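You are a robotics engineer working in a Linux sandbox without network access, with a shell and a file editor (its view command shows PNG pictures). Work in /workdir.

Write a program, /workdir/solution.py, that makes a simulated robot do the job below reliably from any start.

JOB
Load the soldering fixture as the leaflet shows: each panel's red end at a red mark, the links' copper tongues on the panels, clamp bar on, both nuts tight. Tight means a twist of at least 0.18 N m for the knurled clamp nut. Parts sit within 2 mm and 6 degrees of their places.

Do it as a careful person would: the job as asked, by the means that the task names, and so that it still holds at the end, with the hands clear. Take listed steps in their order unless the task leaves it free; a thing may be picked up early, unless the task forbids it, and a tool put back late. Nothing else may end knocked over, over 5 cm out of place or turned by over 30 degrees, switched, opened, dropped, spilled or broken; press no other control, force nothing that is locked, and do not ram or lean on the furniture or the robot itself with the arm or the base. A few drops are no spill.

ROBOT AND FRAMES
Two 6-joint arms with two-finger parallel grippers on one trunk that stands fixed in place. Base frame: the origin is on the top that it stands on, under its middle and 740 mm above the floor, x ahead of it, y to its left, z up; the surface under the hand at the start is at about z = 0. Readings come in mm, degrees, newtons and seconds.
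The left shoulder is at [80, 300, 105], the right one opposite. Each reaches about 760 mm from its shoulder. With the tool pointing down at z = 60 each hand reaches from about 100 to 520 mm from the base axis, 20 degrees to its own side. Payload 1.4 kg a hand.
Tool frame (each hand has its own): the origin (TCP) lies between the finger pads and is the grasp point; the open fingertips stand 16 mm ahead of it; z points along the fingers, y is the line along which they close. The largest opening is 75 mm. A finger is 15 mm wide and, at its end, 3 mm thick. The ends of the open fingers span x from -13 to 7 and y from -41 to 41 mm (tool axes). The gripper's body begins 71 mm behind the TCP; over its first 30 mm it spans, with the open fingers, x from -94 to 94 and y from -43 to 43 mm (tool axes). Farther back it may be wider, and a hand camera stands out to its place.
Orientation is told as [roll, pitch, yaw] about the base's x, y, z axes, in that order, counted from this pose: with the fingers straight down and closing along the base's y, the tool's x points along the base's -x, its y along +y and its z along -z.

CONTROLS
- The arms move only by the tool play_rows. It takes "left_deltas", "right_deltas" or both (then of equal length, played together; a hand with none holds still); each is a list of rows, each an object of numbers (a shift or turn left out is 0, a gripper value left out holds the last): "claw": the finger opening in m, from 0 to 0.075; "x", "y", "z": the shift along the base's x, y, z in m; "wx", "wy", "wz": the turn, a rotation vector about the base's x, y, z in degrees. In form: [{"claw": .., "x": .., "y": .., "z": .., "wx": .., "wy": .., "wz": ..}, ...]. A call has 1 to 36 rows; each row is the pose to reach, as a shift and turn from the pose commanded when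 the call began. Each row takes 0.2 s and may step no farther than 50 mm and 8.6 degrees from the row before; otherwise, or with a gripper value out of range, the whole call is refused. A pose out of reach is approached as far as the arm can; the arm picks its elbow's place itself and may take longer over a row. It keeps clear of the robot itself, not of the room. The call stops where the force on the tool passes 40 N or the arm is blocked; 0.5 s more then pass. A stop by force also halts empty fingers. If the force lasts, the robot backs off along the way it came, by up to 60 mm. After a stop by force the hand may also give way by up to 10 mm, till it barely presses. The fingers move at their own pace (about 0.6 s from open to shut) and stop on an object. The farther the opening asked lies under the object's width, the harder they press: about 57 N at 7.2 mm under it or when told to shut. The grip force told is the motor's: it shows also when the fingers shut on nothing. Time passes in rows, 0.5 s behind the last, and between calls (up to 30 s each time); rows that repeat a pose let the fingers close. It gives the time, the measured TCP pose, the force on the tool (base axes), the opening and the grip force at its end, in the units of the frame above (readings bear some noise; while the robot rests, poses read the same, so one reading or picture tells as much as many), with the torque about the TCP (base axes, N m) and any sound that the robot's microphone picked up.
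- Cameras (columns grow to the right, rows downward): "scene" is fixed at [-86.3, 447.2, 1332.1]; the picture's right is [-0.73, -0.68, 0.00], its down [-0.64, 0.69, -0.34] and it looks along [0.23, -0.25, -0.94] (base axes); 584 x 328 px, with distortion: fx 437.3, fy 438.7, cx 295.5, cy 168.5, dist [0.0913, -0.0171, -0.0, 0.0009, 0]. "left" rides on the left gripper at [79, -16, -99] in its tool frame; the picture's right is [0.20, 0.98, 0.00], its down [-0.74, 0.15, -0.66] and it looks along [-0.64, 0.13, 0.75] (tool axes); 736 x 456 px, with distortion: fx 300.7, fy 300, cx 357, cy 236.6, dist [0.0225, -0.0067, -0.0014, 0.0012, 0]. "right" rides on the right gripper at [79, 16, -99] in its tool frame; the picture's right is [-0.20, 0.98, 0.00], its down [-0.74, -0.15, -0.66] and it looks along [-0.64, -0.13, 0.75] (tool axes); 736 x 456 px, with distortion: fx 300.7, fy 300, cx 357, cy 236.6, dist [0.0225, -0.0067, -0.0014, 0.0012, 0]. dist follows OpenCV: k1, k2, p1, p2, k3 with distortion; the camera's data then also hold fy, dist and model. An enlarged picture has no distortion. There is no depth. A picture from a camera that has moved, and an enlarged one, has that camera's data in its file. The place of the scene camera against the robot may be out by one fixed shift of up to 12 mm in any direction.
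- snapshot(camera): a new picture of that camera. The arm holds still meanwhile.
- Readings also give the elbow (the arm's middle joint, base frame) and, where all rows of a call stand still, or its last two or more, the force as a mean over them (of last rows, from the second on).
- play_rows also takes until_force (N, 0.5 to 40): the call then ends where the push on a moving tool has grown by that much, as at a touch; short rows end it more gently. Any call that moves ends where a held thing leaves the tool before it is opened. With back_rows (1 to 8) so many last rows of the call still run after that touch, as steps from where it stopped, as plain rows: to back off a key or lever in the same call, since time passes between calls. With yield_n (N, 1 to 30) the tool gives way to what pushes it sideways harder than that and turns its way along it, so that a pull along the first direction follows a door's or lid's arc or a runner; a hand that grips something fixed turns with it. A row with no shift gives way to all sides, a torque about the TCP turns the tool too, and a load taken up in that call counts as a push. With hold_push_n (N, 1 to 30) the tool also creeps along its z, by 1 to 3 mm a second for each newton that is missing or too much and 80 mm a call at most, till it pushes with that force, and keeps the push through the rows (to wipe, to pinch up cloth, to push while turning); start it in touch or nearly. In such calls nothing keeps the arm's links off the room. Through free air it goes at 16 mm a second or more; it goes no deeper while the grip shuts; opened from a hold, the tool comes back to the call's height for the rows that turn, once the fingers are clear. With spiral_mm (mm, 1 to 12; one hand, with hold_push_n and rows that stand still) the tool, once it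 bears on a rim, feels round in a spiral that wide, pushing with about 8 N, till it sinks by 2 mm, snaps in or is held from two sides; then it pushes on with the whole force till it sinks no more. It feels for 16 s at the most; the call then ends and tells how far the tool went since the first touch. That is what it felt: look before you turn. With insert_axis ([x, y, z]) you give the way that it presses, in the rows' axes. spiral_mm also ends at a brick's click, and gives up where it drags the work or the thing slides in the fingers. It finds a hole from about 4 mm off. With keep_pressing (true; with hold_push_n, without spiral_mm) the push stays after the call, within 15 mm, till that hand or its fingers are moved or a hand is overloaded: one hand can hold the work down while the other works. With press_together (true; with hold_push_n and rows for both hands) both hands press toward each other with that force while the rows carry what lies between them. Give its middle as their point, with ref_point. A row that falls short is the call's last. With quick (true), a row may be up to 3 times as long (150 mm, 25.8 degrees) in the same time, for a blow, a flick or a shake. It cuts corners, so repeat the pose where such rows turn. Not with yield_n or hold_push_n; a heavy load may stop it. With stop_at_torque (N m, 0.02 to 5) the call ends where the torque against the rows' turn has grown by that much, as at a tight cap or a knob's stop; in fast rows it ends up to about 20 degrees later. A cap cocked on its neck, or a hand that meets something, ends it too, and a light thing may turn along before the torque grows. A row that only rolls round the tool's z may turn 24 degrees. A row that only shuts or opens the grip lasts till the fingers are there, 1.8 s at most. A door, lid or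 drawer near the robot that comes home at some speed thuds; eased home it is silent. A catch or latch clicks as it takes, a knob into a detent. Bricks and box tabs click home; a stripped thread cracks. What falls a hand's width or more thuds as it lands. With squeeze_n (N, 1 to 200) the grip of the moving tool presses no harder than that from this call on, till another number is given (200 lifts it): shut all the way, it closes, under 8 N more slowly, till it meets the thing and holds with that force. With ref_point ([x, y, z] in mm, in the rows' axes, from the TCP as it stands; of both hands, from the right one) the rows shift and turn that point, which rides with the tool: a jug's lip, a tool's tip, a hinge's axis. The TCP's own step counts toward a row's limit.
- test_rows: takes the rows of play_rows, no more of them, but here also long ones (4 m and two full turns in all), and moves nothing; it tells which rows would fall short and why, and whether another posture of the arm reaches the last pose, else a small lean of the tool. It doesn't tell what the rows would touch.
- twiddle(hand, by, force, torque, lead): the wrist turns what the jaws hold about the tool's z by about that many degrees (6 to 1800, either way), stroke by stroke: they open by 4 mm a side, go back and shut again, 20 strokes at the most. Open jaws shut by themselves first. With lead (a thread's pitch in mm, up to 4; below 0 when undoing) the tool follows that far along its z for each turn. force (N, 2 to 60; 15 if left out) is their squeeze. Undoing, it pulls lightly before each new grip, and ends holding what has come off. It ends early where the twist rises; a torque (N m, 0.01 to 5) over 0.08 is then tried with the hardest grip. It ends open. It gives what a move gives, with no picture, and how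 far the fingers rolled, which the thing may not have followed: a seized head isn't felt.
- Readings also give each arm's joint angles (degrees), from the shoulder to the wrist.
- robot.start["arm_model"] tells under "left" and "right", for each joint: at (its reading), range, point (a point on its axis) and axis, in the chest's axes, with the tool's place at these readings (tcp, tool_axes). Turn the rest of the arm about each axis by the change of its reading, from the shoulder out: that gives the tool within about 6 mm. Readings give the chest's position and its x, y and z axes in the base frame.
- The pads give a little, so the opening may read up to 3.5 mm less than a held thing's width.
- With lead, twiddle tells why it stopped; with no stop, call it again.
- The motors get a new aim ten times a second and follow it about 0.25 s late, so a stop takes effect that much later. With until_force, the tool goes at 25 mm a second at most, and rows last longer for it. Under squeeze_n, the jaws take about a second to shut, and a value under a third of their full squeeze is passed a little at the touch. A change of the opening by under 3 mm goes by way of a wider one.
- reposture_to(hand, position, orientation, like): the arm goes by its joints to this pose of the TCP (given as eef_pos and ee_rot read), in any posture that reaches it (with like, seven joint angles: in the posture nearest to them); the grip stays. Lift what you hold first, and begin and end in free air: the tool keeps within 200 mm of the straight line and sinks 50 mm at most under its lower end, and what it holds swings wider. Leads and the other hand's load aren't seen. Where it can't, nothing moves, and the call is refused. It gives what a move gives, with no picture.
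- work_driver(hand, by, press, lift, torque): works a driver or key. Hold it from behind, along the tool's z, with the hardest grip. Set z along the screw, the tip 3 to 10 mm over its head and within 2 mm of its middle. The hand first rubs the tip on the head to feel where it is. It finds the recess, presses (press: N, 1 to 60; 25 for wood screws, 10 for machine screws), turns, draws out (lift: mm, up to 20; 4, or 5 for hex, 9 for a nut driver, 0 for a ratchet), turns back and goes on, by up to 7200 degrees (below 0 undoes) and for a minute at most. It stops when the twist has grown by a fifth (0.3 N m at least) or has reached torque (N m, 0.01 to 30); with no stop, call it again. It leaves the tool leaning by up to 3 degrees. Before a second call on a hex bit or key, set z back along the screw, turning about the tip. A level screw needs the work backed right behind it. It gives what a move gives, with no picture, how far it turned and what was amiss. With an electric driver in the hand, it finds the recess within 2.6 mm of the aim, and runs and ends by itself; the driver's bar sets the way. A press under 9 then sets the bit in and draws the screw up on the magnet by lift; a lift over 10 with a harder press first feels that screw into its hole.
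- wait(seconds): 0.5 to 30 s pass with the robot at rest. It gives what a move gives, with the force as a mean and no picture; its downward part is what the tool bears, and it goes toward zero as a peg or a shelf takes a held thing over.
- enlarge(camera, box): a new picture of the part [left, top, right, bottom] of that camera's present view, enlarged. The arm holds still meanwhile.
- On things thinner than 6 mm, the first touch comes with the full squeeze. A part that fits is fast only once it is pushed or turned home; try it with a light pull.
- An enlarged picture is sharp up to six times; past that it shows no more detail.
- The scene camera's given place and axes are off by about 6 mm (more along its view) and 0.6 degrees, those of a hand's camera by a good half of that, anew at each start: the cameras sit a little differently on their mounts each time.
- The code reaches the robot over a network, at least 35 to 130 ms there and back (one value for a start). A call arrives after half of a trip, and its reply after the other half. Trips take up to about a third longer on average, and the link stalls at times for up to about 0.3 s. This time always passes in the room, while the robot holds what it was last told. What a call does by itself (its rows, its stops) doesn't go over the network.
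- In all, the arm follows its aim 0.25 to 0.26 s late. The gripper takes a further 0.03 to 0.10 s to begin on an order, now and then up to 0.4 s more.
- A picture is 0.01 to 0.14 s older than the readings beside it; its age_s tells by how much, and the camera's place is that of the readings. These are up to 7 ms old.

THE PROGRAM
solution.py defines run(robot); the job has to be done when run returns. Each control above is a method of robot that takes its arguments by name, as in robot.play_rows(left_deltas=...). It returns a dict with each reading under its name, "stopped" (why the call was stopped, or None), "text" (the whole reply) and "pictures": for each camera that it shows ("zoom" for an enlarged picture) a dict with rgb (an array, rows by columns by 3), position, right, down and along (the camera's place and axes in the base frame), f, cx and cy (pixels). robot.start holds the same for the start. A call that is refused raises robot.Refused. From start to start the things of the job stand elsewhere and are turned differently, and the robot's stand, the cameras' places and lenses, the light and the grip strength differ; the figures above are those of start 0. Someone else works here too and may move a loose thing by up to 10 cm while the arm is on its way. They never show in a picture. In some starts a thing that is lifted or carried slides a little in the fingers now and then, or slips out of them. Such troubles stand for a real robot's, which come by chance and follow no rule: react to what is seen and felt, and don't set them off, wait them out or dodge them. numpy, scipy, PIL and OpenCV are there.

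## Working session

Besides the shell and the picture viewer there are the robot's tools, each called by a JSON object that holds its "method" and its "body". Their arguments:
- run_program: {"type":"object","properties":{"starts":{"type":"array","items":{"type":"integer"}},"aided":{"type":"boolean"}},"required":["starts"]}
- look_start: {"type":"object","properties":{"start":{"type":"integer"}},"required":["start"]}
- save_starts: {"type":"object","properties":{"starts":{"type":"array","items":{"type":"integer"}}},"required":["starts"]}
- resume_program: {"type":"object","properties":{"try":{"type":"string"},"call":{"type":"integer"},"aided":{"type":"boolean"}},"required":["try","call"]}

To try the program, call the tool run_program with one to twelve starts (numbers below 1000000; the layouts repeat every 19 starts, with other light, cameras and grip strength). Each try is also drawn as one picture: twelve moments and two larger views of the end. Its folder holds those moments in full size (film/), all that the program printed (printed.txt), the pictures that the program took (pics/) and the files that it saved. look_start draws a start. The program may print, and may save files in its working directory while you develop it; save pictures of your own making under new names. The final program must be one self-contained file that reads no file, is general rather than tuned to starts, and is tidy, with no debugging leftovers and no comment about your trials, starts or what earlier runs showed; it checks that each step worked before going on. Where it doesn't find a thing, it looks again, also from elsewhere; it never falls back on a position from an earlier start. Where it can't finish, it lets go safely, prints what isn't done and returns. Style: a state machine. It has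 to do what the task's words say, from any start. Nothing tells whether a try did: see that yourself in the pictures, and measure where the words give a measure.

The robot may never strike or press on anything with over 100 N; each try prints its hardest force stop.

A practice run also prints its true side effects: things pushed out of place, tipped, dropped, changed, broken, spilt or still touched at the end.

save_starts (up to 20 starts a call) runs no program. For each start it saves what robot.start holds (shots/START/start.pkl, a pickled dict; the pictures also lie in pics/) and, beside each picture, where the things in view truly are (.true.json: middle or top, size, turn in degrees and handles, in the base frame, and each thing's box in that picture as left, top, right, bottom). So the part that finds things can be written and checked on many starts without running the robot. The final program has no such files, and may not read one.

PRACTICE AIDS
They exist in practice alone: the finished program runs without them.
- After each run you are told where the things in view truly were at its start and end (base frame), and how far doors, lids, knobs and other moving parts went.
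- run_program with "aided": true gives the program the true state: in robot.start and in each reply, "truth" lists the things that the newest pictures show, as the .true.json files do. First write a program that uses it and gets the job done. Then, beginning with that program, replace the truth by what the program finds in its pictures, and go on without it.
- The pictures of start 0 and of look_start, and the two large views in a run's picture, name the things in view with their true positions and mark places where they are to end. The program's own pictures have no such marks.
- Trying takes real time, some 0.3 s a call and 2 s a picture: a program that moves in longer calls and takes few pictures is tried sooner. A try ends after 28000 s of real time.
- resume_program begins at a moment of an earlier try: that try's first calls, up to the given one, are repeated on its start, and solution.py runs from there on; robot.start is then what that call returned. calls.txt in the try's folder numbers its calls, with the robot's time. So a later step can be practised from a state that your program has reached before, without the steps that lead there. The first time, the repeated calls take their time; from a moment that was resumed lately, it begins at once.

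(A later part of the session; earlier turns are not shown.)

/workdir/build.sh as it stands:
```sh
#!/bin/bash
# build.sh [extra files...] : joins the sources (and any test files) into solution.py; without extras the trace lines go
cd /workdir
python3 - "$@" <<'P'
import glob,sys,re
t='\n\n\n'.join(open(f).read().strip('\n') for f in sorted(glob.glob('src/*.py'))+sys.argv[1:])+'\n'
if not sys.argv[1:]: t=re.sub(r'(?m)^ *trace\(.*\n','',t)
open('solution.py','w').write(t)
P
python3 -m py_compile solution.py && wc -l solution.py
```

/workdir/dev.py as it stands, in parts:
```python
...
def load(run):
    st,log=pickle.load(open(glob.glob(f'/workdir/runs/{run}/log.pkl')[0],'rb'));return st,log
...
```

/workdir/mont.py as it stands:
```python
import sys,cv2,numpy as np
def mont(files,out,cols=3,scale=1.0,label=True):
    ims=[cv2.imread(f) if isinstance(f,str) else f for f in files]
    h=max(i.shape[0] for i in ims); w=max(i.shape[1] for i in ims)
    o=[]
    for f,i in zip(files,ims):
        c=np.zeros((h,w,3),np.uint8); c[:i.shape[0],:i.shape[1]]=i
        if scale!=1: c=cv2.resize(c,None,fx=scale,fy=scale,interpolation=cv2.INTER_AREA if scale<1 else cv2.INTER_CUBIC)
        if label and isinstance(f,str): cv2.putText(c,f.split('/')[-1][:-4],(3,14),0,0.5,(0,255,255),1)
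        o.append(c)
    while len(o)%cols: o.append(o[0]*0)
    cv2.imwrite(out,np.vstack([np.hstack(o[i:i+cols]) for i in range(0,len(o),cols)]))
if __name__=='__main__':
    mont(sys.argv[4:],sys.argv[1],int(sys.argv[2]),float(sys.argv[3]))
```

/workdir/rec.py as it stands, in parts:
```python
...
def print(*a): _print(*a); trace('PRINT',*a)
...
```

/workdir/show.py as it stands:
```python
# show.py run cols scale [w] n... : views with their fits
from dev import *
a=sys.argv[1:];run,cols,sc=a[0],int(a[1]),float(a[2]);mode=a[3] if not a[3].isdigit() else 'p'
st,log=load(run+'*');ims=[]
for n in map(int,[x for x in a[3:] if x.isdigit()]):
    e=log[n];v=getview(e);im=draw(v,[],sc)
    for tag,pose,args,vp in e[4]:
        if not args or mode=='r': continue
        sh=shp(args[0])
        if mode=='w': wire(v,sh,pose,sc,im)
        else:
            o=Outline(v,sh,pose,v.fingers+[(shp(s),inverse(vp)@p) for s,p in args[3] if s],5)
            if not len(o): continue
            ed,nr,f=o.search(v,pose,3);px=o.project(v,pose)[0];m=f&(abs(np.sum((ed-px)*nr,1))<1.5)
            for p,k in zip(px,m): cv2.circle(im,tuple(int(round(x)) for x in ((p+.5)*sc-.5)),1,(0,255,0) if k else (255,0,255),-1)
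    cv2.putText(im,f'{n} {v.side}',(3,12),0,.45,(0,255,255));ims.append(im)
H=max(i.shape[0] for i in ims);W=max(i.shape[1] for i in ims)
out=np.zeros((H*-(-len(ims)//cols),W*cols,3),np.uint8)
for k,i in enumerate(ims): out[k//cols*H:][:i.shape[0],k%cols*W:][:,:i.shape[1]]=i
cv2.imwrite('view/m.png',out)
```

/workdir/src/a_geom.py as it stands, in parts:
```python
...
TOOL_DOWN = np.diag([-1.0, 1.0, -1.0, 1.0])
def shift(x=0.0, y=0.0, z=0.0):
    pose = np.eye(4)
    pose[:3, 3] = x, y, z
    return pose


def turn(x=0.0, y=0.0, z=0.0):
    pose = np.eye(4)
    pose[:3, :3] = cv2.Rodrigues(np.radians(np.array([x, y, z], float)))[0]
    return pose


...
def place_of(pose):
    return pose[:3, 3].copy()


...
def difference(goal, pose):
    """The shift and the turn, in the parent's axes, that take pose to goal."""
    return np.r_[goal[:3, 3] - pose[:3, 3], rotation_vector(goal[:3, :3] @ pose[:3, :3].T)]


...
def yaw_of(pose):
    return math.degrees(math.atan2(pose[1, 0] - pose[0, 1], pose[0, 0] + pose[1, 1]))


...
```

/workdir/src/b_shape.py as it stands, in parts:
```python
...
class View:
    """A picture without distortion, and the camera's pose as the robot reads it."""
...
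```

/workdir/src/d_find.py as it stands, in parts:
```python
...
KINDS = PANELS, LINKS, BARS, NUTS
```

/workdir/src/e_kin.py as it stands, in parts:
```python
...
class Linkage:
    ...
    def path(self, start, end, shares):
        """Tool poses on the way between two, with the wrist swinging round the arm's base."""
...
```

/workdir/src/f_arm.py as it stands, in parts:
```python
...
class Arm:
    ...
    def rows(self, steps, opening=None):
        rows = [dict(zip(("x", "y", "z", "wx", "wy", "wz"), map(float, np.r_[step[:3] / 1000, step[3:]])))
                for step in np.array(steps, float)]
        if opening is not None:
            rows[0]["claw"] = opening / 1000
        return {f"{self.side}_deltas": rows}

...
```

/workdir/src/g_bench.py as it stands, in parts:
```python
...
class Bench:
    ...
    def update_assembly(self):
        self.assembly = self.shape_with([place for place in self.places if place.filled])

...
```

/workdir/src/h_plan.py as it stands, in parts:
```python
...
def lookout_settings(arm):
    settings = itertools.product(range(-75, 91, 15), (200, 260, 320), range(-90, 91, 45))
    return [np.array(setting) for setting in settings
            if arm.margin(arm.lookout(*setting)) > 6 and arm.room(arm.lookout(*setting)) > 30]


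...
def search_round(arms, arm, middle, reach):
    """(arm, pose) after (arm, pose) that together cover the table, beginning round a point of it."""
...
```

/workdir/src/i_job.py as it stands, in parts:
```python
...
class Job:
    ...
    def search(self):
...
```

```bash
cd /workdir && grep -v "^[0-9]* calib \|seen\|fixture\|held" runs/019_start0/trace.txt | cut -c1-170 | head -230
```

```text
0 STATE FIT_CAMERAS
2 mount left 25 [ 1. 0.1 2.3 -0. 0. -0. ]
4 mount right 25 [ 3. 1. -0.6 0. -0. 0. ]
4 STATE FIND_FIXTURE
7 find v6 (266.1 59.6 -1.6 y-0.0 t1.2) sh0.99 n633 m625
7 STATE CALIBRATE_ARMS
9 calibrate v8 (266.3 55.0 0.7 y0.1 t1.3) sh1.00 n920 m914
11 calibrate v10 (258.3 56.1 1.4 y0.1 t0.3) sh0.98 n781 m751
13 calibrate v12 (260.4 58.5 -0.9 y0.5 t0.2) sh1.00 n750 m746
16 calibrate v15 (254.7 65.1 3.2 y2.7 t0.8) sh0.97 n682 m637
18 calibrate v17 (259.7 60.3 1.1 y0.7 t0.4) sh0.99 n766 m752
20 calibrate v19 (261.4 64.1 2.2 y0.9 t0.7) sh0.98 n460 m441
20 STATE SURVEY
20 STATE CHOOSE
20 plan panel 1 left (260.6 389.2 11.4 y-90.2 t0.7)->(259.7 175.9 20.0 y-179.6 t0.0) lean0 True c3
20 STATE APPROACH
23 approach [-3.6 -0.1 2.4] left (256.9 389.1 13.8 y-90.6 t0.9)->(259.7 175.9 20.0 y-179.6 t0.0) lean0 True c1
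23 STATE GRASP
25 pregrasp v24 (256.9 388.9 13.7 y-90.6 t1.4) sh0.99 n193 m189 d[ 0.2 -0. -0.1 -0.5 0.4 -0. ]
26 at grasp [ 0.9 0. -0.2 -0. 0.5 -0. ] [1.5 0.8 1.3]
27 closed 35.30 [ 1.9 -0.2 1.8 0.2 -0.1 0.3] [-0.4 0.1 0.1] 20.90
27 STATE CARRY
30 STATE SEAT
31 seat [-3.2 0.1 19.8 -0.8 0.1 0.1] 3.25 0 [ 0.4 -0.1 0. ]
33 seat [ 0.2 0.7 7.3 -0.2 -0.1 -0.4] 0.91 0 [-0.4 0.3 1.8]
35 seat [ 0.5 0.4 -0.1 -0.3 -0.1 -0.3] 0.76 1 [-0.3 0. 2.8]
35 STATE VERIFY
38 verify v37 (257.8 175.5 19.8 y-179.8 t0.1) sh0.97 n170 m160 d[ 0.5 0.4 -0. 0.1 -0.1 -0.4]
38 STATE CHOOSE
38 plan panel 3 left (320.6 343.5 10.4 y89.3 t0.5)->(260.5 59.4 20.0 y-179.5 t0.0) lean0 True c2
38 STATE APPROACH
41 approach [0.7 0.7 4.1] left (321.3 344.2 14.5 y89.7 t0.6)->(260.5 59.4 20.0 y-179.5 t0.0) lean0 True c2
41 STATE GRASP
43 pregrasp v42 (322.1 342.8 14.4 y89.6 t0.9) sh0.99 n194 m192 d[-1.4 -0.8 -0.1 0.2 -0.3 -0.1]
46 at grasp [ 0.8 -0.5 2.1 -0.1 -0.3 0. ] [-0.9 0.7 -0.8]
47 closed 35.30 [-0. -0.7 1. -0.2 -0. -0.1] [-1. 0.7 0.4] 21.10
47 STATE CARRY
50 STATE SEAT
51 seat [-2.7 -2. 15.8 -1. 0.2 -0.2] 3.43 0 [ 3. -1. 1.1]
53 seat [-0.5 1.1 8.9 -0.2 -0.2 -0.1] 1.24 0 [ 3. -3.4 0.3]
55 seat [ 0.6 0.5 -0.1 -0.1 -0.2 0. ] 0.75 1 [1. 0.6 5.7]
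55 STATE VERIFY
58 verify v57 (259.2 59.0 20.4 y-179.7 t0.1) sh0.99 n171 m167 d[ 0.6 0.5 -0.1 0.1 -0.1 -0. ]
58 STATE CHOOSE
58 plan panel 5 left (257.2 298.7 14.0 y89.8 t0.6)->(261.4 -56.4 20.0 y-179.7 t0.0) lean0 True c2
58 STATE APPROACH
61 approach [ 1.1 -0.2 0.8] left (258.2 298.5 14.8 y89.6 t0.4)->(261.4 -56.4 20.0 y-179.7 t0.0) lean0 True c2
61 STATE GRASP
63 pregrasp v62 (258.0 298.3 14.2 y89.5 t0.6) sh0.99 n192 m188 d[-0.2 0.2 -0.7 0.2 -0.2 -0.1]
64 at grasp [ 0.7 -0.3 -0. -0.1 -0.3 0.1] [0.3 0.1 0.4]
65 closed 35.30 [ 1.6 -0.6 0.8 -0.1 -0.5 0.1] [-0.7 0.3 -0.4] 21.40
65 STATE CARRY
68 STATE SEAT
69 seat [-2.7 -1.5 14. -0.9 0.2 -0. ] 3.13 0 [ 1.6 -3.2 0.9]
71 seat [-0.9 -0. 7.7 -0.7 0.1 -0.1] 0.92 0 [-0.2 -0.4 0.5]
73 seat [ 0.5 0.5 -0. 0.1 0.1 -0.1] 0.75 1 [ 1.8 -2.2 1.8]
73 STATE VERIFY
76 verify v75 (259.9 -57.2 20.7 y-179.8 t0.1) sh0.98 n170 m164 d[ 0.6 0.5 -0. 0. -0.1 -0.1]
76 STATE CHOOSE
76 plan panel 2 left (193.0 389.9 14.4 y89.5 t0.9)->(260.4 117.8 20.0 y0.3 t0.0) lean0 True c1
76 STATE APPROACH
79 approach [-1.5 1.6 0.9] left (191.5 391.6 15.3 y89.8 t0.7)->(260.4 117.8 20.0 y0.3 t0.0) lean0 True c1
79 STATE GRASP
81 pregrasp v80 (192.0 390.8 14.8 y89.5 t1.6) sh1.00 n175 m175 d[-0.8 -0.5 -0.6 0.6 -0.7 -0.3]
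84 at grasp [-0.1 0.2 0.7 -0. 0. 0.2] [-0.5 0.7 0.7]
85 closed 35.30 [-0. 0.1 1.1 -0.1 0. 0.2] [0.4 0.7 1.2] 21.30
85 STATE CARRY
88 STATE SEAT
89 seat [ 2.7 -0.2 17.3 0.2 -0.2 -0.1] 2.73 0 [ 0.4 -1.3 0.9]
91 seat [-0.6 0.3 9. 0.3 0.3 -0.1] 0.71 0 [ 0.8 -1.5 0.5]
93 seat [-0.4 0.1 -0.1 0.2 0.1 -0.1] 0.44 1 [1.2 0.2 3. ]
93 STATE VERIFY
96 verify v95 (258.8 118.1 19.8 y0.2 t0.0) sh1.00 n153 m153 d[-0.4 0. 0. -0.1 -0. -0.1]
96 STATE CHOOSE
96 plan panel 4 left (194.3 298.6 14.5 y-90.3 t0.3)->(261.0 1.7 20.0 y0.3 t0.0) lean0 True c3
96 STATE APPROACH
99 approach [0.1 0. 0.6] left (194.3 298.6 15.1 y-90.4 t0.5)->(261.0 1.7 20.0 y0.3 t0.0) lean0 True c2
99 STATE GRASP
101 pregrasp v100 (194.5 298.3 15.3 y-90.5 t0.4) sh1.00 n172 m172 d[ 0.4 0.1 0.2 -0.3 -0.2 -0. ]
104 at grasp [ 0.1 0.3 0.4 -0.2 0. 0. ] [ 1. -0.2 1.6]
105 closed 35.30 [ 0.7 1. 1. 0.1 -0.1 0.2] [ 1.4 -0.1 2.2] 21.30
105 STATE CARRY
108 STATE SEAT
109 seat [ 1.1 0.1 15.7 -0.1 0.2 0.2] 1.17 0 [ 0.7 -1.2 0.5]
111 seat [-0.3 -0.6 8.3 -0.3 0.1 0.1] 0.72 0 [ 1.2 0.3 -0.3]
113 seat [-0.5 -0.1 0.1 -0.1 -0.2 0. ] 0.54 1 [0. 2. 0.2]
113 STATE VERIFY
116 verify v115 (259.8 1.7 20.7 y0.2 t0.1) sh0.99 n152 m150 d[-0.5 -0.1 0. -0.1 0. -0. ]
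116 STATE INSPECT
119   inspect panel 1 v118 (260.2 177.6 19.9 y-179.8 t0.2) sh0.88 n76 m55 d[ 0.4 0.3 -0.2 -0. 0.2 -0.3]
119   inspect panel 3 v118 (261.1 61.4 19.7 y-179.5 t0.3) sh1.00 n105 m104 d[ 0.5 0.5 -0. 0. 0.2 -0. ]
119   inspect panel 5 v118 (262.1 -54.5 19.6 y-179.5 t0.2) sh0.88 n72 m51 d[ 0.5 0.4 0.1 -0. 0.1 0. ]
119   inspect panel 2 v118 (260.8 119.9 19.9 y0.4 t0.2) sh0.95 n90 m80 d[-0.3 0. -0.1 -0. -0.2 -0.1]
119   inspect panel 4 v118 (261.7 3.8 19.6 y0.6 t0.1) sh0.99 n107 m105 d[-0.4 -0.1 -0.1 -0.1 -0.1 0.1]
119 unchecked []
119 STATE CHOOSE
119 plan link between panels 1 and 2 left (108.8 -30.9 2.2 y88.2 t0.7)->(299.6 147.1 12.0 y90.3 t0.0) lean0 True c1
119 STATE APPROACH
121 approach [-0.5 -2.9 1.3] left (108.3 -33.9 3.4 y87.9 t0.6)->(299.6 147.1 12.0 y90.3 t0.0) lean0 True c1
121 STATE GRASP
123 pregrasp v122 (109.3 -34.0 3.2 y88.1 t0.8) sh0.98 n121 m115 d[-0.1 -1.1 -0.2 0.1 0.2 0.2]
127 at grasp [-0.5 -0.4 1.4 -0.1 0.1 0.1] [ 0.4 -2.8 1.3]
128 closed 11.00 [-0.3 -0.8 2.4 -0.2 0.1 -0.1] [-0.5 -1. 0.7] 37.50
128 STATE CARRY
131 STATE SEAT
132 seat [-2.8 -1.1 27.4 -0.2 0.6 0.1] 3.01 0 [-0.3 -0.6 1.4]
134 seat [-0.3 0.5 15. -0.1 0.2 -0.1] 0.61 0 [-0.5 0.2 0.8]
136 seat [-0.2 -0.1 0.2 0.4 0. -0.2] 0.29 1 [ 0.1 -1.9 3.4]
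136 STATE VERIFY
139 verify v138 (298.9 147.5 12.0 y90.0 t0.3) sh0.94 n102 m90 d[-0.4 -0.1 -0.1 0.2 0.1 -0.3]
139 STATE CHOOSE
139 plan link between panels 3 and 4 right (291.3 -183.9 3.5 y6.7 t0.5)->(300.2 31.1 12.0 y90.3 t0.0) lean0 True c4
139 STATE APPROACH
143 approach [-4.5 -2.4 -1.4] right (286.7 -186.3 2.1 y6.4 t0.7)->(300.2 31.1 12.0 y90.3 t0.0) lean0 True c2
143 STATE GRASP
145 pregrasp v144 (286.7 -185.9 1.7 y6.4 t0.8) sh0.99 n115 m113 d[ 0.1 0.4 -0.4 -0.2 0. 0. ]
146 at grasp [-0.4 0.3 -0.7 0. -0.1 0.1] [ 0.4 -0.4 0.4]
147 closed 11.00 [ 0.4 -0.2 0. 0.2 -0.1 -0.2] [2.6 0.4 1.5] 37.60
147 STATE CARRY
150 STATE SEAT
151 seat [-1.3 -2.3 20.3 0.1 -0.2 -0.2] 2.71 0 [-3.4 -4.9 -1. ]
153 seat [ 0.1 0.4 12.1 0.2 0.5 0.6] 0.64 0 [-0.3 -1.7 -0.6]
155 seat [ 0. -0. 0.4 0.2 0.4 0.4] 0.16 1 [2.5 2.3 1.9]
155 STATE VERIFY
158 verify v157 (300.9 32.0 12.9 y91.0 t0.2) sh0.93 n98 m84 d[ 0.3 -0.1 -0.1 0. -0.1 0.4]
158 STATE CHOOSE
158 plan link between panels 2 and 3 right (316.3 -320.6 2.9 y85.6 t1.0)->(221.5 89.3 12.0 y-89.4 t0.0) lean0 True c6
158 STATE APPROACH
162 approach [-10.1 -3.2 -2.7] right (306.2 -323.9 0.2 y84.8 t4.5)->(221.5 89.3 12.0 y-89.4 t0.0) lean0 True c7
162 STATE GRASP
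164 pregrasp v163 (303.4 -323.5 -0.4 y84.9 t9.2) sh0.78 n86 m27 d[ 0.2 2.8 -0.8 4.8 -0. 0.2]
167 at grasp [ 0.3 -0.7 1.3 -0.1 -0.3 0.2] [-1. -0.9 1.5]
168 closed 11.40 [ 0.5 -0.2 3. 0.2 -0.1 -0.1] [ 1. -0.4 0.3] 36.50
168 STATE CARRY
172 STATE SEAT
173 seat [ 4.9 -1. 18.3 0.4 -0.6 0.2] 5.04 0 [-0.4 -4.4 -2. ]
175 seat [ 0.1 -0.7 21.2 0.5 0.5 0.2] 0.74 0 [-1.7 -3.1 -0.4]
177 seat [-1.4 -0.1 13.9 0.3 0.1 0.2] 1.42 0 [-0.3 0.1 0. ]
179 seat [-0.9 -0.4 13.5 -0.2 -0. 0.2] 1.02 0 [-3. -9.7 -2.3]
181 seat [-0.2 -0.4 4.1 -0.2 0.1 0.2] 0.50 1 [-0.2 -0.2 0.3]
183 seat [ 0.2 -0.6 0.2 -0.2 0.1 -0.1] 0.65 2 [1.3 3.1 3.4]
183 STATE VERIFY
186 verify v185 (222.7 89.4 13.1 y-89.8 t0.2) sh1.00 n108 m108 d[ 0.3 -0.5 0.3 0.2 0.1 -0.2]
186 STATE CHOOSE
186 plan link between panels 4 and 5 right (131.0 -195.4 2.9 y-69.5 t1.0)->(223.0 -26.3 12.0 y-89.4 t0.0) lean0 True c6
186 STATE APPROACH
189 approach [ 2. 6.4 -1.8] right (133.0 -189.0 1.1 y-69.2 t0.3)->(223.0 -26.3 12.0 y-89.4 t0.0) lean0 True c6
189 STATE GRASP
190 reach ["right hand out of reach, approached as far as the arm can: row 1 (row 1: the arm would meet the robot's body; short by 28.0 mm and 1.0 degrees)"]
190 PRINT Setback with the link between panels 4 and 5: the right hand cannot get there.
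190 STATE RECOVER
194 STATE CHOOSE
194 plan link between panels 4 and 5 right (132.9 -188.5 1.0 y-69.2 t0.4)->(223.0 -26.3 12.0 y-89.4 t0.0) lean14 True c12
194 STATE APPROACH
196 approach [-0. -0.2 -0.6] right (132.9 -188.6 0.4 y-69.6 t0.4)->(223.0 -26.3 12.0 y-89.4 t0.0) lean14 True c12
196 STATE GRASP
197 reach ["right hand out of reach, approached as far as the arm can: row 1 (row 1: the arm would meet the robot's body; short by 27.0 mm and 0.0 degrees)"]
197 PRINT Setback with the link between panels 4 and 5: the right hand cannot get there.
197 STATE RECOVER
201 STATE CHOOSE
201 plan link between panels 4 and 5 right (132.6 -188.4 0.1 y-69.4 t0.3)->(223.0 -26.3 12.0 y-89.4 t0.0) lean14 True c15
201 STATE APPROACH
203 approach [ 0.5 -0.7 1.6] right (133.1 -189.1 1.7 y-69.0 t0.2)->(223.0 -26.3 12.0 y-89.4 t0.0) lean14 True c15
203 STATE GRASP
204 reach ["right hand out of reach, approached as far as the arm can: row 1 (row 1: the arm would meet the robot's body; short by 24.0 mm and 1.0 degrees)"]
204 PRINT Setback with the link between panels 4 and 5: the right hand cannot get there.
204 STATE RECOVER
208 STATE CHOOSE
208 plan link between panels 4 and 5 right (132.7 -189.2 1.5 y-68.9 t0.1)->(223.0 -26.3 12.0 y-89.4 t0.0) lean0 True c21
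208 STATE APPROACH
210 approach [ 0.3 0.6 -0.4] right (133.0 -188.6 1.1 y-69.4 t0.4)->(223.0 -26.3 12.0 y-89.4 t0.0) lean0 True c21
210 STATE GRASP
211 reach ["right hand out of reach, approached as far as the arm can: row 1 (row 1: the arm would meet the robot's body; short by 28.0 mm and 1.0 degrees)"]
211 PRINT Setback with the link between panels 4 and 5: the right hand cannot get there.
211 STATE RECOVER
215 STATE CHOOSE
215 plan link between panels 4 and 5 right (133.1 -188.4 1.3 y-69.2 t0.5)->(223.0 -26.3 12.0 y-89.4 t0.0) lean14 True c27
215 STATE APPROACH
217 approach [-0.6 0.1 -1.3] right (132.4 -188.3 0.0 y-69.5 t0.2)->(223.0 -26.3 12.0 y-89.4 t0.0) lean14 True c27
217 STATE GRASP
218 reach ["right hand out of reach, approached as far as the arm can: row 1 (row 1: the arm would meet the robot's body; short by 29.0 mm and 0.0 degrees)"]
218 PRINT Setback with the link between panels 4 and 5: the right hand cannot get there.
218 STATE RECOVER
222 STATE CHOOSE
222 plan link between panels 4 and 5 right (133.0 -188.5 0.1 y-69.6 t0.3)->(223.0 -26.3 12.0 y-89.4 t0.0) lean14 True c31
222 STATE APPROACH
224 approach [-0.3 -0.9 1.9] right (132.7 -189.3 2.0 y-68.9 t0.1)->(223.0 -26.3 12.0 y-89.4 t0.0) lean14 True c30
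224 STATE GRASP
225 reach ["right hand out of reach, approached as far as the arm can: row 1 (row 1: the arm would meet the robot's body; short by 24.0 mm and 1.0 degrees)"]
225 PRINT Setback with the link between panels 4 and 5: the right hand cannot get there.
225 STATE RECOVER
229 STATE CHOOSE
229 plan link between panels 4 and 5 right (132.9 -189.2 1.3 y-68.9 t0.2)->(223.0 -26.3 12.0 y-89.4 t0.0) lean0 True c36
229 STATE APPROACH
231 approach [-0. 1.1 -0.5] right (132.9 -188.2 0.8 y-69.4 t0.4)->(223.0 -26.3 12.0 y-89.4 t0.0) lean0 True c36
231 STATE GRASP
232 reach ["right hand out of reach, approached as far as the arm can: row 1 (row 1: the arm would meet the robot's body; short by 28.0 mm and 1.0 degrees)"]
232 PRINT Setback with the link between panels 4 and 5: the right hand cannot get there.
232 STATE RECOVER
236 STATE CHOOSE
236 plan link between panels 4 and 5 right (132.8 -188.2 1.0 y-69.2 t0.4)->(223.0 -26.3 12.0 y-89.4 t0.0) lean14 True c42
236 STATE APPROACH
238 approach [-0.2 -0.2 -0.8] right (132.6 -188.4 0.1 y-69.6 t0.3)->(223.0 -26.3 12.0 y-89.4 t0.0) lean14 True c42
238 STATE GRASP
239 reach ["right hand out of reach, approached as far as the arm can: row 1 (row 1: the arm would meet the robot's body; short by 31.0 mm and 0.0 degrees)"]
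239 PRINT Setback with the link between panels 4 and 5: the right hand cannot get there.
239 STATE RECOVER
243 STATE CHOOSE
243 plan link between panels 4 and 5 right (132.5 -188.4 0.2 y-69.5 t0.3)->(223.0 -26.3 12.0 y-89.4 t0.0) lean14 True c46
243 STATE APPROACH
245 approach [ 0.3 -0.8 1.5] right (132.7 -189.2 1.7 y-68.9 t0.1)->(223.0 -26.3 12.0 y-89.4 t0.0) lean14 True c45
245 STATE GRASP
246 reach ["right hand out of reach, approached as far as the arm can: row 1 (row 1: the arm would meet the robot's body; short by 23.0 mm and 1.0 degrees)"]
246 PRINT Setback with the link between panels 4 and 5: the right hand cannot get there.
246 STATE RECOVER
250 STATE CHOOSE
250 plan link between panels 4 and 5 right (132.7 -189.2 1.5 y-68.9 t0.3)->(140.0 -120.0 0.0 y180.0 t0.0) lean28 False c19
250 STATE APPROACH
252 approach [-0.2 0.3 1.3] right (132.6 -188.9 2.8 y-68.5 t0.1)->(140.0 -120.0 0.0 y180.0 t0.0) lean28 False c19
252 STATE GRASP
253 reach ["right hand out of reach, approached as far as the arm can: row 1 (row 1: the arm would meet the robot's body; short by 24.0 mm and 1.0 degrees)"]
253 PRINT Setback with the link between panels 4 and 5: the right hand cannot get there.
253 STATE RECOVER
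257 STATE CHOOSE
257 plan link between panels 4 and 5 right (132.6 -189.2 2.8 y-68.4 t0.1)->(140.0 -120.0 0.0 y0.0 t0.0) lean28 False c22
257 STATE APPROACH
258 reach ["right hand out of reach, approached as far as the arm can: row 4 (row 4: the arm would meet the robot's body; short by 4.0 mm and 4.0 degrees)"]
258 PRINT Setback with the link between panels 4 and 5: the right hand cannot get there.
258 STATE RECOVER
262 STATE CHOOSE
```

```bash
cd /workdir && cut -c1-170 runs/019_start5/trace.txt | head -70
```

```text
0 STATE FIT_CAMERAS
2 mount left 25 [ 0.2 2.7 2.6 -0.2 -0.1 0.1]
4 mount right 25 [-6. -0.3 2.9 0. -0. -0. ]
4 STATE FIND_FIXTURE
7 find v6 (238.3 -81.1 -11.4 y-4.6 t2.4) sh1.00 n339 m337
7 STATE CALIBRATE_ARMS
9 calibrate v8 (259.1 -96.7 2.0 y-4.5 t1.4) sh0.98 n850 m812
9 calib left [-0. 0. -0.2 -0.1 -0. -0. ] [ 254.1 -104.4 -4.6] [-0. 0.2 0.5 -1.3 -1.2 -0.1 -0. 0. ]
9   seen clamp bar v8 (360.2 -79.6 0.3 y92.3 t0.2) sh0.96 n76 m70
9   seen nut v8 (295.7 -339.8 -1.2 y0.2 t11.1) sh1.00 n35 m33
11 calibrate v10 (256.6 -105.6 -0.4 y-4.7 t0.3) sh0.99 n547 m535
11 calib left [-0.5 0.2 -0. 0.1 -0.4 0.2] [263.5 -98.9 -1.4] [-0.1 0.3 0.4 -1.4 -1.1 3.2 -0. 0. ]
11   seen panel v10 (305.2 197.1 12.9 y76.9 t0.3) sh0.87 n39 m27
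11   seen clamp bar v10 (369.3 -68.5 -1.0 y95.5 t0.0) sh1.00 n94 m94
13 calibrate v12 (263.6 -94.6 -3.6 y-1.1 t0.5) sh0.98 n501 m479
13 calib left [-0.4 -0.9 0.7 -1. -0.4 -0.5] [265.4 -95.6 -0.4] [-0.1 0. 0.6 -1.4 -1.1 4.1 0.3 0. ]
13   seen panel v12 (237.8 215.9 13.9 y-101.8 t0.4) sh1.00 n97 m97
13   seen panel v12 (299.7 203.2 15.0 y78.3 t0.4) sh0.99 n95 m93
13   seen panel v12 (371.5 235.1 15.1 y78.3 t0.7) sh0.86 n70 m47
13   seen clamp bar v12 (371.4 -60.8 -2.9 y96.7 t0.2) sh1.00 n55 m55
16 calibrate v15 (254.4 -90.1 -1.1 y-2.7 t2.2) sh0.99 n865 m843
16 calib right [-0. 0. -0. -0.1 -0.1 0. ] [265.2 -95.9 -0.5] [ 0.1 0. 0.1 -0.1 -2.2 2.2 -0. 0. ]
16   seen panel v15 (306.0 209.9 7.3 y78.5 t1.3) sh0.87 n48 m33
16   seen panel v15 (239.8 219.5 11.0 y-101.7 t0.6) sh0.82 n54 m30
16   seen panel v15 (324.3 300.1 9.3 y-101.7 t0.3) sh0.86 n43 m29
16   seen nut v15 (322.9 -315.1 2.8 y-0.6 t4.2) sh1.00 n37 m37
16   seen nut v15 (497.7 -387.5 0.1 y0.8 t1.8) sh1.00 n25 m25
18 calibrate v17 (266.5 -97.3 -0.5 y-0.8 t0.3) sh0.96 n817 m753
18 calib right [-0.5 0.1 0. 0.3 -0.2 0.5] [266.5 -95.3 -0.2] [ 0. 0.1 -0. -0.2 -2.2 2.6 0.1 0. ]
18   seen clamp bar v17 (371.6 -62.5 -0.6 y96.4 t0.1) sh1.00 n134 m134
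20 calibrate v19 (266.7 -97.2 -0.7 y-0.2 t0.4) sh0.99 n847 m825
20 calib right [-0.2 0.5 0.1 0.8 -0.3 0.1] [266.3 -95.7 -0.3] [ 0.1 -0.1 0.1 -0.3 -2.1 2.6 0.1 0. ]
20 STATE SURVEY
22   seen panel v21 (302.8 210.4 9.4 y78.3 t0.7) sh0.86 n38 m26
22   seen panel v21 (239.1 224.1 9.9 y-101.7 t0.6) sh0.75 n33 m11
22   seen link v21 (163.0 -345.8 6.2 y-166.5 t1.0) sh0.95 n61 m54
22   seen nut v21 (324.0 -313.1 2.1 y0.3 t4.4) sh1.00 n37 m37
24   seen link v23 (250.0 -375.1 5.0 y103.1 t1.1) sh0.99 n88 m85
24   seen link v23 (155.8 -475.0 2.1 y-60.5 t1.6) sh0.90 n100 m78
24   seen link v23 (161.0 -350.5 5.3 y-166.9 t0.7) sh0.95 n87 m77
24   seen clamp bar v23 (365.5 -65.4 -2.8 y97.0 t0.1) sh1.00 n57 m57
24   seen nut v23 (319.9 -315.8 3.0 y-0.3 t2.9) sh1.00 n54 m54
27   seen clamp bar v26 (379.8 -29.0 -25.5 y97.0 t0.2) sh0.98 n141 m117
30   seen link v29 (270.6 -479.3 5.4 y103.3 t0.7) sh0.87 n88 m61
30   seen nut v29 (488.8 -392.1 -1.9 y0.4 t1.8) sh1.00 n37 m37
32   seen panel v31 (304.0 212.6 9.1 y78.0 t0.1) sh0.89 n39 m29
32   seen clamp bar v31 (369.8 -60.1 0.2 y96.5 t0.1) sh1.00 n186 m186
34   seen link v33 (162.4 -350.5 3.6 y-167.3 t0.4) sh1.00 n72 m72
34   seen nut v33 (322.3 -315.7 2.7 y-0.5 t3.9) sh1.00 n46 m46
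34   seen nut v33 (499.7 -389.4 -1.4 y-0.4 t0.9) sh1.00 n35 m35
37   seen panel v36 (236.9 228.9 11.1 y-102.4 t1.1) sh0.91 n49 m39
37   seen panel v36 (300.5 212.1 12.9 y78.2 t1.4) sh0.88 n43 m31
37   seen clamp bar v36 (369.3 -58.8 2.1 y96.5 t0.0) sh1.00 n69 m69
40   seen link v39 (268.0 -480.4 2.2 y103.0 t8.2) sh0.93 n98 m76
40   seen link v39 (152.8 -476.2 2.0 y-60.5 t2.1) sh0.81 n121 m62
40   seen link v39 (158.0 -351.2 4.2 y12.8 t0.9) sh0.83 n70 m42
43   seen panel v42 (237.9 226.9 10.7 y-101.9 t0.2) sh0.97 n39 m37
43   seen clamp bar v42 (369.8 -59.3 0.9 y96.4 t0.1) sh1.00 n147 m146
45   seen link v44 (249.3 -377.8 4.4 y103.0 t1.4) sh0.98 n87 m82
45   seen link v44 (273.5 -480.0 4.9 y103.4 t0.5) sh0.82 n65 m36
45   seen link v44 (160.6 -352.9 6.4 y12.7 t0.5) sh0.79 n67 m31
45   seen clamp bar v44 (363.4 -66.8 -4.3 y97.5 t0.2) sh1.00 n54 m54
45   seen nut v44 (322.7 -312.6 -1.6 y-0.2 t16.3) sh0.96 n52 m47
48   seen link v47 (156.9 -350.5 3.5 y12.7 t1.2) sh0.82 n63 m35
48   seen link v47 (151.5 -475.8 1.3 y-60.2 t2.5) sh0.75 n105 m34
51   seen panel v50 (237.1 222.1 11.5 y-101.1 t0.8) sh0.82 n55 m31
51   seen panel v50 (303.8 213.0 7.6 y79.0 t1.7) sh0.86 n48 m30
51   seen panel v50 (318.4 298.6 13.1 y-100.4 t0.7) sh0.84 n36 m20
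51   seen link v50 (251.7 -366.8 6.7 y104.0 t0.6) sh0.83 n40 m22
51   seen nut v50 (324.5 -312.7 2.3 y-0.8 t4.0) sh1.00 n35 m35
```

```bash
cd /workdir && python3 show.py 019_start5 4 0.5 12 15 21 23 26 29 31 33 36 39 42 44 47 50 53 55
```

```text
Traceback (most recent call last):
  File "/workdir/show.py", line 6, in <module>
    e=log[n];v=getview(e);im=draw(v,[],sc)
               ~~~~~~~^^^
  File "/workdir/dev.py", line 65, in getview
    p=dict(list(e[3]['pictures'].values())[0]);p['rgb']=cv2.imdecode(p['rgb'],1);v=View(p);v.side='scene'
           ~~~~~~~~~~~~~~~~~~~~~~~~~~~~~~~^^^
IndexError: list index out of range
```

View /workdir/view/m.png

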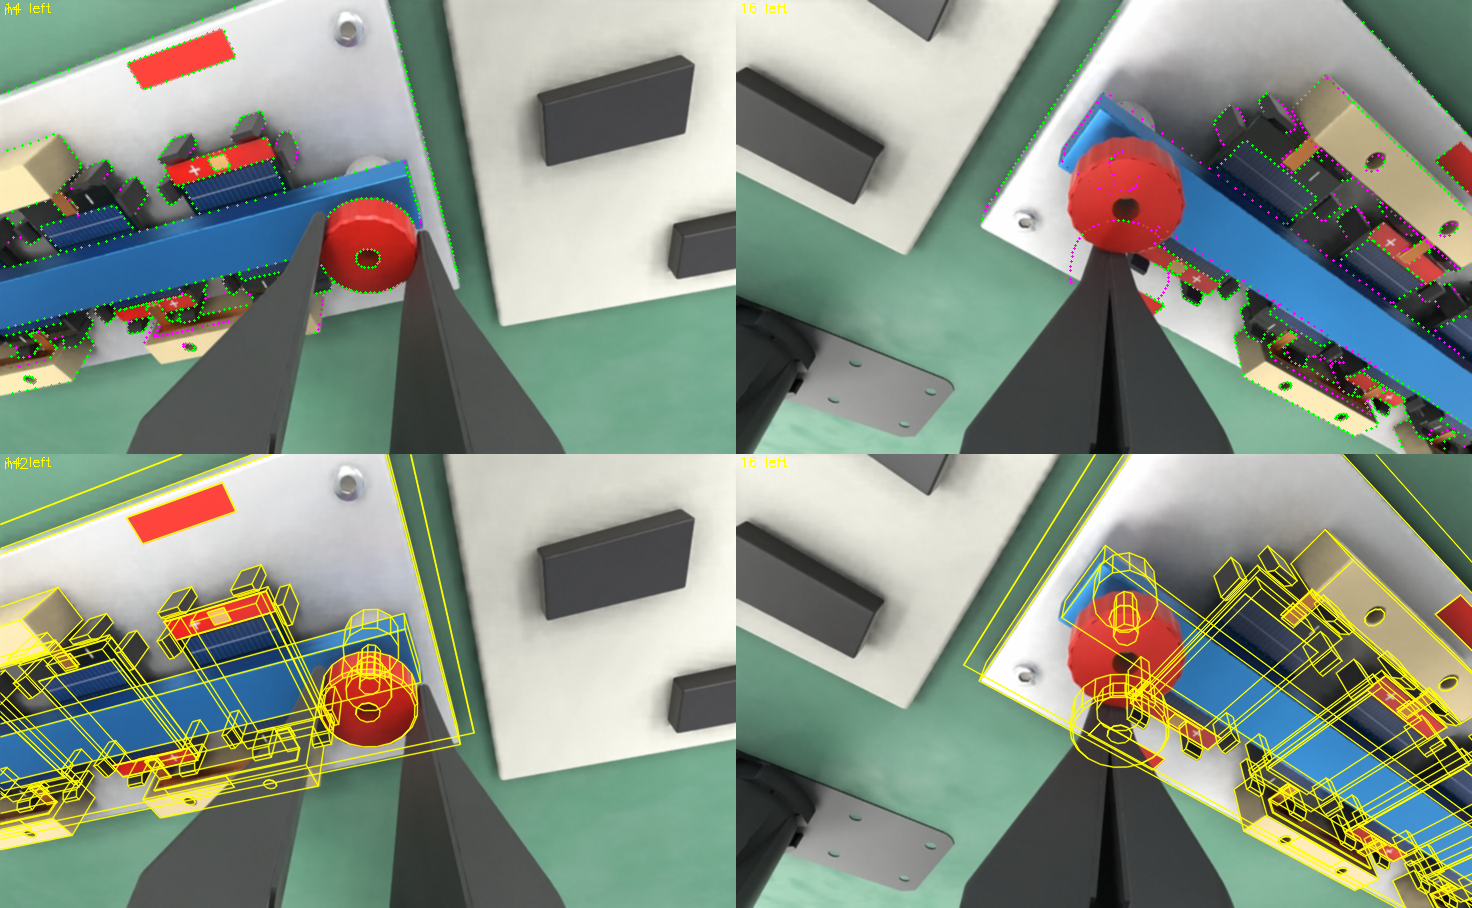

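```bash
cd /workdir && python3 - <<'E'
from dev import *
st,log=load('019_start5')
for i,e in enumerate(log[:75]):
    if e[3]['pictures']:
        s=e[1]['side']; print(i,s,e[3][s+'_eef_pos'],e[3][s+'_ee_rot'])
E
python3 show.py 019_start5 4 0.5 12 15 21 23 26 29 31 33 36 39 42 44
```

```text
Traceback (most recent call last):
  File "<stdin>", line 5, in <module>
KeyError: 'left_eef_pos'
```

View /workdir/view/m.png

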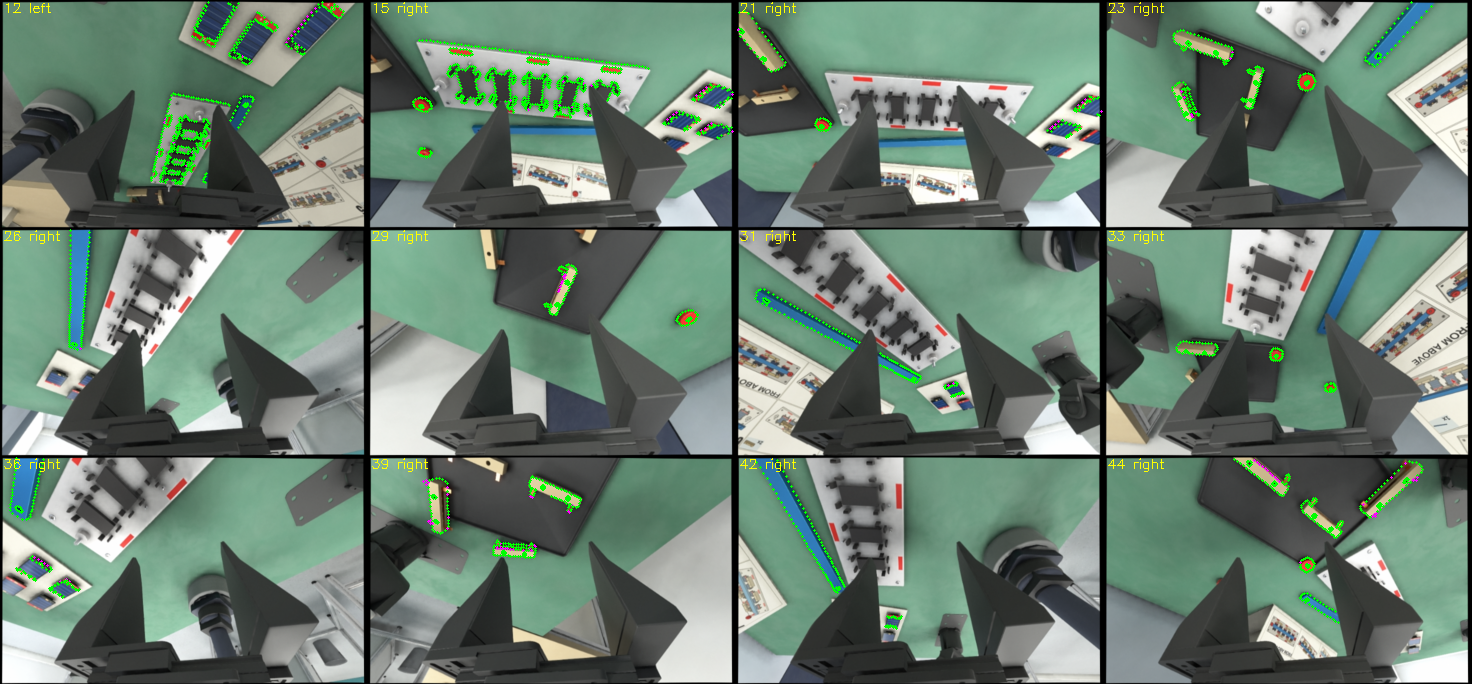

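```bash
cd /workdir && cat > t_job.py <<'E'
from dev import *
import io
class FakeRobot:
    Refused=RuntimeError
def getjob(run,n=None):
    d=glob.glob(f'runs/{run}')[0]
    ck=pickle.load(open(d+'/ck.pkl','rb'));st=pickle.load(open(d+'/start.pkl','rb'))
    if n is None: n=min(ck)
    R=FakeRobot();R.start=st
    class U(pickle.Unpickler):
        def persistent_load(s,i): return R if i=='REC' else KINDS[int(i[1:])] if i[0]=='K' else None if i=='V' else globals()[i[1:]]
    job=U(io.BytesIO(ck[n][1])).load();job.bench.update_assembly()
    for arm in job.arms: arm.lens=View(st['pictures'][arm.side])
    return job
E
python3 - <<'E'
from t_job import *
job=getjob('019_start5')
for a in job.arms: print(a.side,len(lookout_settings(a)))
for arm,pose in itertools.islice(search_round(job.arms,job.arm,place_of(job.bench.fixture),450),14): print(arm.side,place_of(pose),yaw_of(pose@TOOL_DOWN))
st,log=load('019_start5')
print([ (i,e[1]['side'][0]) for i,e in enumerate(log) if e[1]])
st,log=load('019_start0')
print(log[189][2]);print(log[189][3]['text'])
E
```

```text
right 91
left 0
right [ 160.   -126.79  150.  ] 14.999999999999998
right [ 260. -300.  150.] -45.0
right [ 243.85 -116.15  150.  ] 135.0
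right [ 243.85 -483.85  150.  ] -45.0
right [190.   -74.83 150.  ] 59.99999999999999
right [ 285.17 -170.    150.  ] -60.00000000000001
right [190.   -74.83 150.  ] 150.0
right [ 243.85 -483.85  150.  ] -135.0
right [190.   -74.83 150.  ] 105.0
right [ 285.17 -430.    150.  ] 60.00000000000001
right [ 190.   -525.17  150.  ] -150.0
right [190.   -74.83 150.  ] 14.999999999999998
right [ 243.85 -116.15  150.  ] 0.0
right [ 190.   -525.17  150.  ] -105.0
[(1, 'l'), (3, 'r'), (6, 'l'), (8, 'l'), (10, 'l'), (12, 'l'), (15, 'r'), (17, 'r'), (19, 'r'), (21, 'r'), (23, 'r'), (26, 'r'), (29, 'r'), (31, 'r'), (33, 'r'), (36, 'r'), (39, 'r'), (42, 'r'), (44, 'r'), (47, 'r'), (50, 'r'), (52, 'r'), (54, 'r'), (57, 'r'), (60, 'r'), (62, 'r'), (64, 'r'), (67, 'r'), (70, 'r'), (73, 'r'), (75, 'r'), (78, 'r'), (81, 'r'), (83, 'r'), (85, 'r'), (87, 'r'), (89, 'r'), (92, 'r'), (95, 'r'), (97, 'r'), (99, 'r'), (102, 'r'), (105, 'r'), (108, 'r'), (110, 'r'), (113, 'r'), (116, 'r'), (118, 'r'), (120, 'r'), (122, 'r'), (124, 'r'), (127, 'r'), (130, 'r'), (132, 'r'), (134, 'r'), (137, 'r'), (140, 'r'), (143, 'r'), (145, 'r'), (148, 'r'), (151, 'r'), (153, 'r'), (155, 'r')]
{'right_deltas': [{'x': 2.5130371238503814e-05, 'y': 0.004073759004254185, 'z': -0.035500662015182795, 'wx': 0.9080175549260048, 'wy': 0.20234151597978106, 'wz': 0.6413747186272372, 'claw': 0.028}]}
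time_s: 257.8
left_eef_pos: [259.0, 489.6, 154.4]
left_ee_rot: [1.7, 0.0, -45.3]
left_force: [0.3, 1.0, 0.6]
left_wrist_torque: [0.01, -0.04, 0.02]
left_grip_width: 22.1
left_finger_force: 0.1
left_joint angles: [-34.4, 0.3, 0.0, 97.6, 80.4, 90.3, -79.6]
left_elbow: [78.2, 311.9, 368.9]
right_eef_pos: [133.1, -192.5, 75.2]
right_ee_rot: [0.5, 0.2, 112.5]
right_force: [-0.5, 1.7, 0.9]
right_wrist_torque: [0.01, 0.06, 0.02]
right_grip_width: 41.2
right_finger_force: 0.0
right_joint angles: [68.9, -24.7, 0.0, 135.2, 70.0, 89.8, -43.6]
right_elbow: [27.1, -384.0, 345.0]
right hand out of reach, approached as far as the arm can: row 1 (row 1: the arm would meet the robot's body; short by 28.0 mm and 1.0 degrees)
right joints allow a turn about the tool's z of: [30.0, -60.0]
chest position: [0.1, 0.0, 105.0]
chest axes: [[1.0, 0.0, 0.0], [0.0, 1.0, 0.0], [0.0, 0.0, 1.0]]
```

```bash
cd /workdir && cat > x_body.py <<'E'
def trace(*a): pass
def run(robot):
    import re,pickle
    b=Bench(); rd=dict(robot.start); out=[]
    for side in ('right','left'):
        arm=Arm(robot,side,rd,b.calibration); L=arm.linkage; start=arm.read_pose
        def test(tests,tag):
            poses=L.path(start,tests[0][0],np.linspace(0,1,7)[1:]); idx=[]
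            for safe,goal in tests:
                poses+=[safe,goal]; idx.append(len(poses)); poses+=[safe]
            try: t=robot.test_rows(**arm.rows([difference(p,start) for p in poses]))['text']
            except robot.Refused as e: print('refused',e); return
            if len(out)<2: print(t)
            out.append((side,tag,tests,idx,t))
        def P(swing,r,z,roll): return shift(*L.base[:2])@turn(z=swing)@shift(r,0,z)@turn(z=roll)@TOOL_DOWN
        for swing in ((-60,-20,20,60,85) if side=='right' else (-60,0)):
            for z in (20,45,80):
                for rolls in ((-110,-90,-70,-50,-30,-10),(10,30,50,70,90,110)):
                    if max(abs(swing+r) for r in rolls)>178: rolls=[r for r in rolls if abs(swing+r)<178]
                    test([(P(swing,230,z,r),P(swing,60,z,r)) for r in rolls],'base')
        if side=='right':
            for ang in (-40,0,30):
                for z in (20,80):
                    for yaws in ((-30,-10,10,30,50),(70,90,110,130,150,170)):
                        Q=lambda r,yaw: turn(z=ang)@shift(r,0,z)@turn(z=yaw-ang)@TOOL_DOWN
                        test([(Q(230,y),Q(20,y)) for y in yaws],'pole')
    pickle.dump(out,open('body.pkl','wb')); print(len(out))
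E
./build.sh x_body.py
```

```text
1665 solution.py
```

{"method": "run_program", "body": {"starts": [0], "aided": true}}

```text
start 0: the program ran to its end; ended at 6 s after 54 calls; force stops 0; side effects: none; picture: runs/020_start0/film.png
truly, at the start (base frame, mm): red-tipped solar panel middle [200.0, 389.0, 17.0], turned -91.0 degrees; red-tipped solar panel middle [198.0, 297.0, 17.0], turned 89.0 degrees; red-tipped solar panel middle [264.0, 388.0, 17.0], turned 89.0 degrees; red-tipped solar panel middle [262.0, 296.0, 17.0], turned -91.0 degrees; red-tipped solar panel middle [327.0, 341.0, 17.0], turned -91.0 degrees; tab link middle [104.0, -30.0, 11.0], turned -92.0 degrees; tab link middle [137.0, -188.0, 11.0], turned 110.0 degrees; tab link middle [289.0, -180.0, 15.0], turned -174.0 degrees; tab link middle [306.0, -321.0, 15.0], turned -95.0 degrees; clamp bar middle [394.0, 85.0, 6.0], turned 93.0 degrees; knurled clamp nut middle [369.0, -176.0, 12.0], turned 41.0 degrees; knurled clamp nut middle [352.0, -354.0, 12.0], turned 58.0 degrees; black parts tray middle [314.0, -268.0, 5.0], turned -95.0 degrees; panel rest middle [263.0, 342.0, 8.0], turned -91.0 degrees; leaflet middle [596.0, 60.0, 133.0], turned -90.0 degrees
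truly, at the end (base frame, mm): red-tipped solar panel middle [200.0, 389.0, 17.0], turned -91.0 degrees; red-tipped solar panel middle [198.0, 297.0, 17.0], turned 89.0 degrees; red-tipped solar panel middle [264.0, 388.0, 17.0], turned 89.0 degrees; red-tipped solar panel middle [262.0, 296.0, 17.0], turned -91.0 degrees; red-tipped solar panel middle [327.0, 341.0, 17.0], turned -91.0 degrees; tab link middle [104.0, -30.0, 11.0], turned -92.0 degrees; tab link middle [137.0, -188.0, 11.0], turned 110.0 degrees; tab link middle [289.0, -180.0, 15.0], turned -174.0 degrees; tab link middle [306.0, -321.0, 15.0], turned -95.0 degrees; clamp bar middle [394.0, 85.0, 6.0], turned 93.0 degrees; knurled clamp nut middle [369.0, -176.0, 12.0], turned 41.0 degrees; knurled clamp nut middle [352.0, -354.0, 12.0], turned 58.0 degrees; black parts tray middle [314.0, -268.0, 5.0], turned -95.0 degrees; panel rest middle [263.0, 342.0, 8.0], turned -91.0 degrees; leaflet middle [596.0, 60.0, 133.0], turned -90.0 degrees
right hand would fall short: row 8, 9, 11, 12, 14, 15, 17, 18, 20, 21, 23, 24 (row 8: the arm would meet the robot's body; short by 113.0 mm and 0.0 degrees; another posture of the arm reaches the last pose)
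right hand would fall short: row 8, 9, 11, 12, 14, 15, 17, 18, 20, 21, 23, 24 (row 8: the arm would meet the robot's body; short by 107.0 mm and 0.0 degrees; another posture of the arm reaches the last pose)
54
```

```bash
cd /workdir && cat > x_body.py <<'E'
def trace(*a): pass
def run(robot):
    import re,pickle
    b=Bench(); rd=dict(robot.start); out=[]
    for side in ('right','left'):
        arm=Arm(robot,side,rd,b.calibration); L=arm.linkage; start=arm.read_pose
        def test(line,tag):
            poses=L.path(start,line[0],np.linspace(0,1,6)[1:])+line
            try: t=robot.test_rows(**arm.rows([difference(p,start) for p in poses]))['text']
            except robot.Refused as e: print('refused',e); return
            m=re.search(r'\(row (\d+): ([^;]*); short by ([\d.]+)',t)
            out.append((side,tag,m and (poses[int(m[1])-1],int(m[1])-6,m[2],float(m[3]))))
        def P(swing,r,z,roll,lean=0): return shift(*L.base[:2])@turn(z=swing)@shift(r,0,z)@turn(z=roll)@turn(y=lean)@TOOL_DOWN
        for swing in ((-60,0,60,85) if side=='right' else (-60,)):
            for z in (20,45,80):
                for r in (-110,-90,-70,-45,-20,0,20,45,70,90,110):
                    if abs(swing+r)<178: test([P(swing,d,z,r) for d in range(230,79,-5)],('base',swing,z,r,0))
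        if side=='right':
            for lean in (-28,-14,14,28):
                for r in (-110,-90,-70,-45,-20,0,20,45,70,90,110):
                    test([P(0,d,25,r,lean) for d in range(230,79,-5)],('base',0,25,r,lean))
            for ang in (-40,0,30):
                for z in (20,80):
                    for yaw in (-30,0,30,60,90,120,150,170):
                        test([turn(z=ang)@shift(d,0,z)@turn(z=yaw-ang)@TOOL_DOWN for d in range(190,39,-5)],('pole',ang,z,yaw,0))
    pickle.dump(out,open('body.pkl','wb')); print(len(out))
E
./build.sh x_body.py
```

```text
1664 solution.py
```

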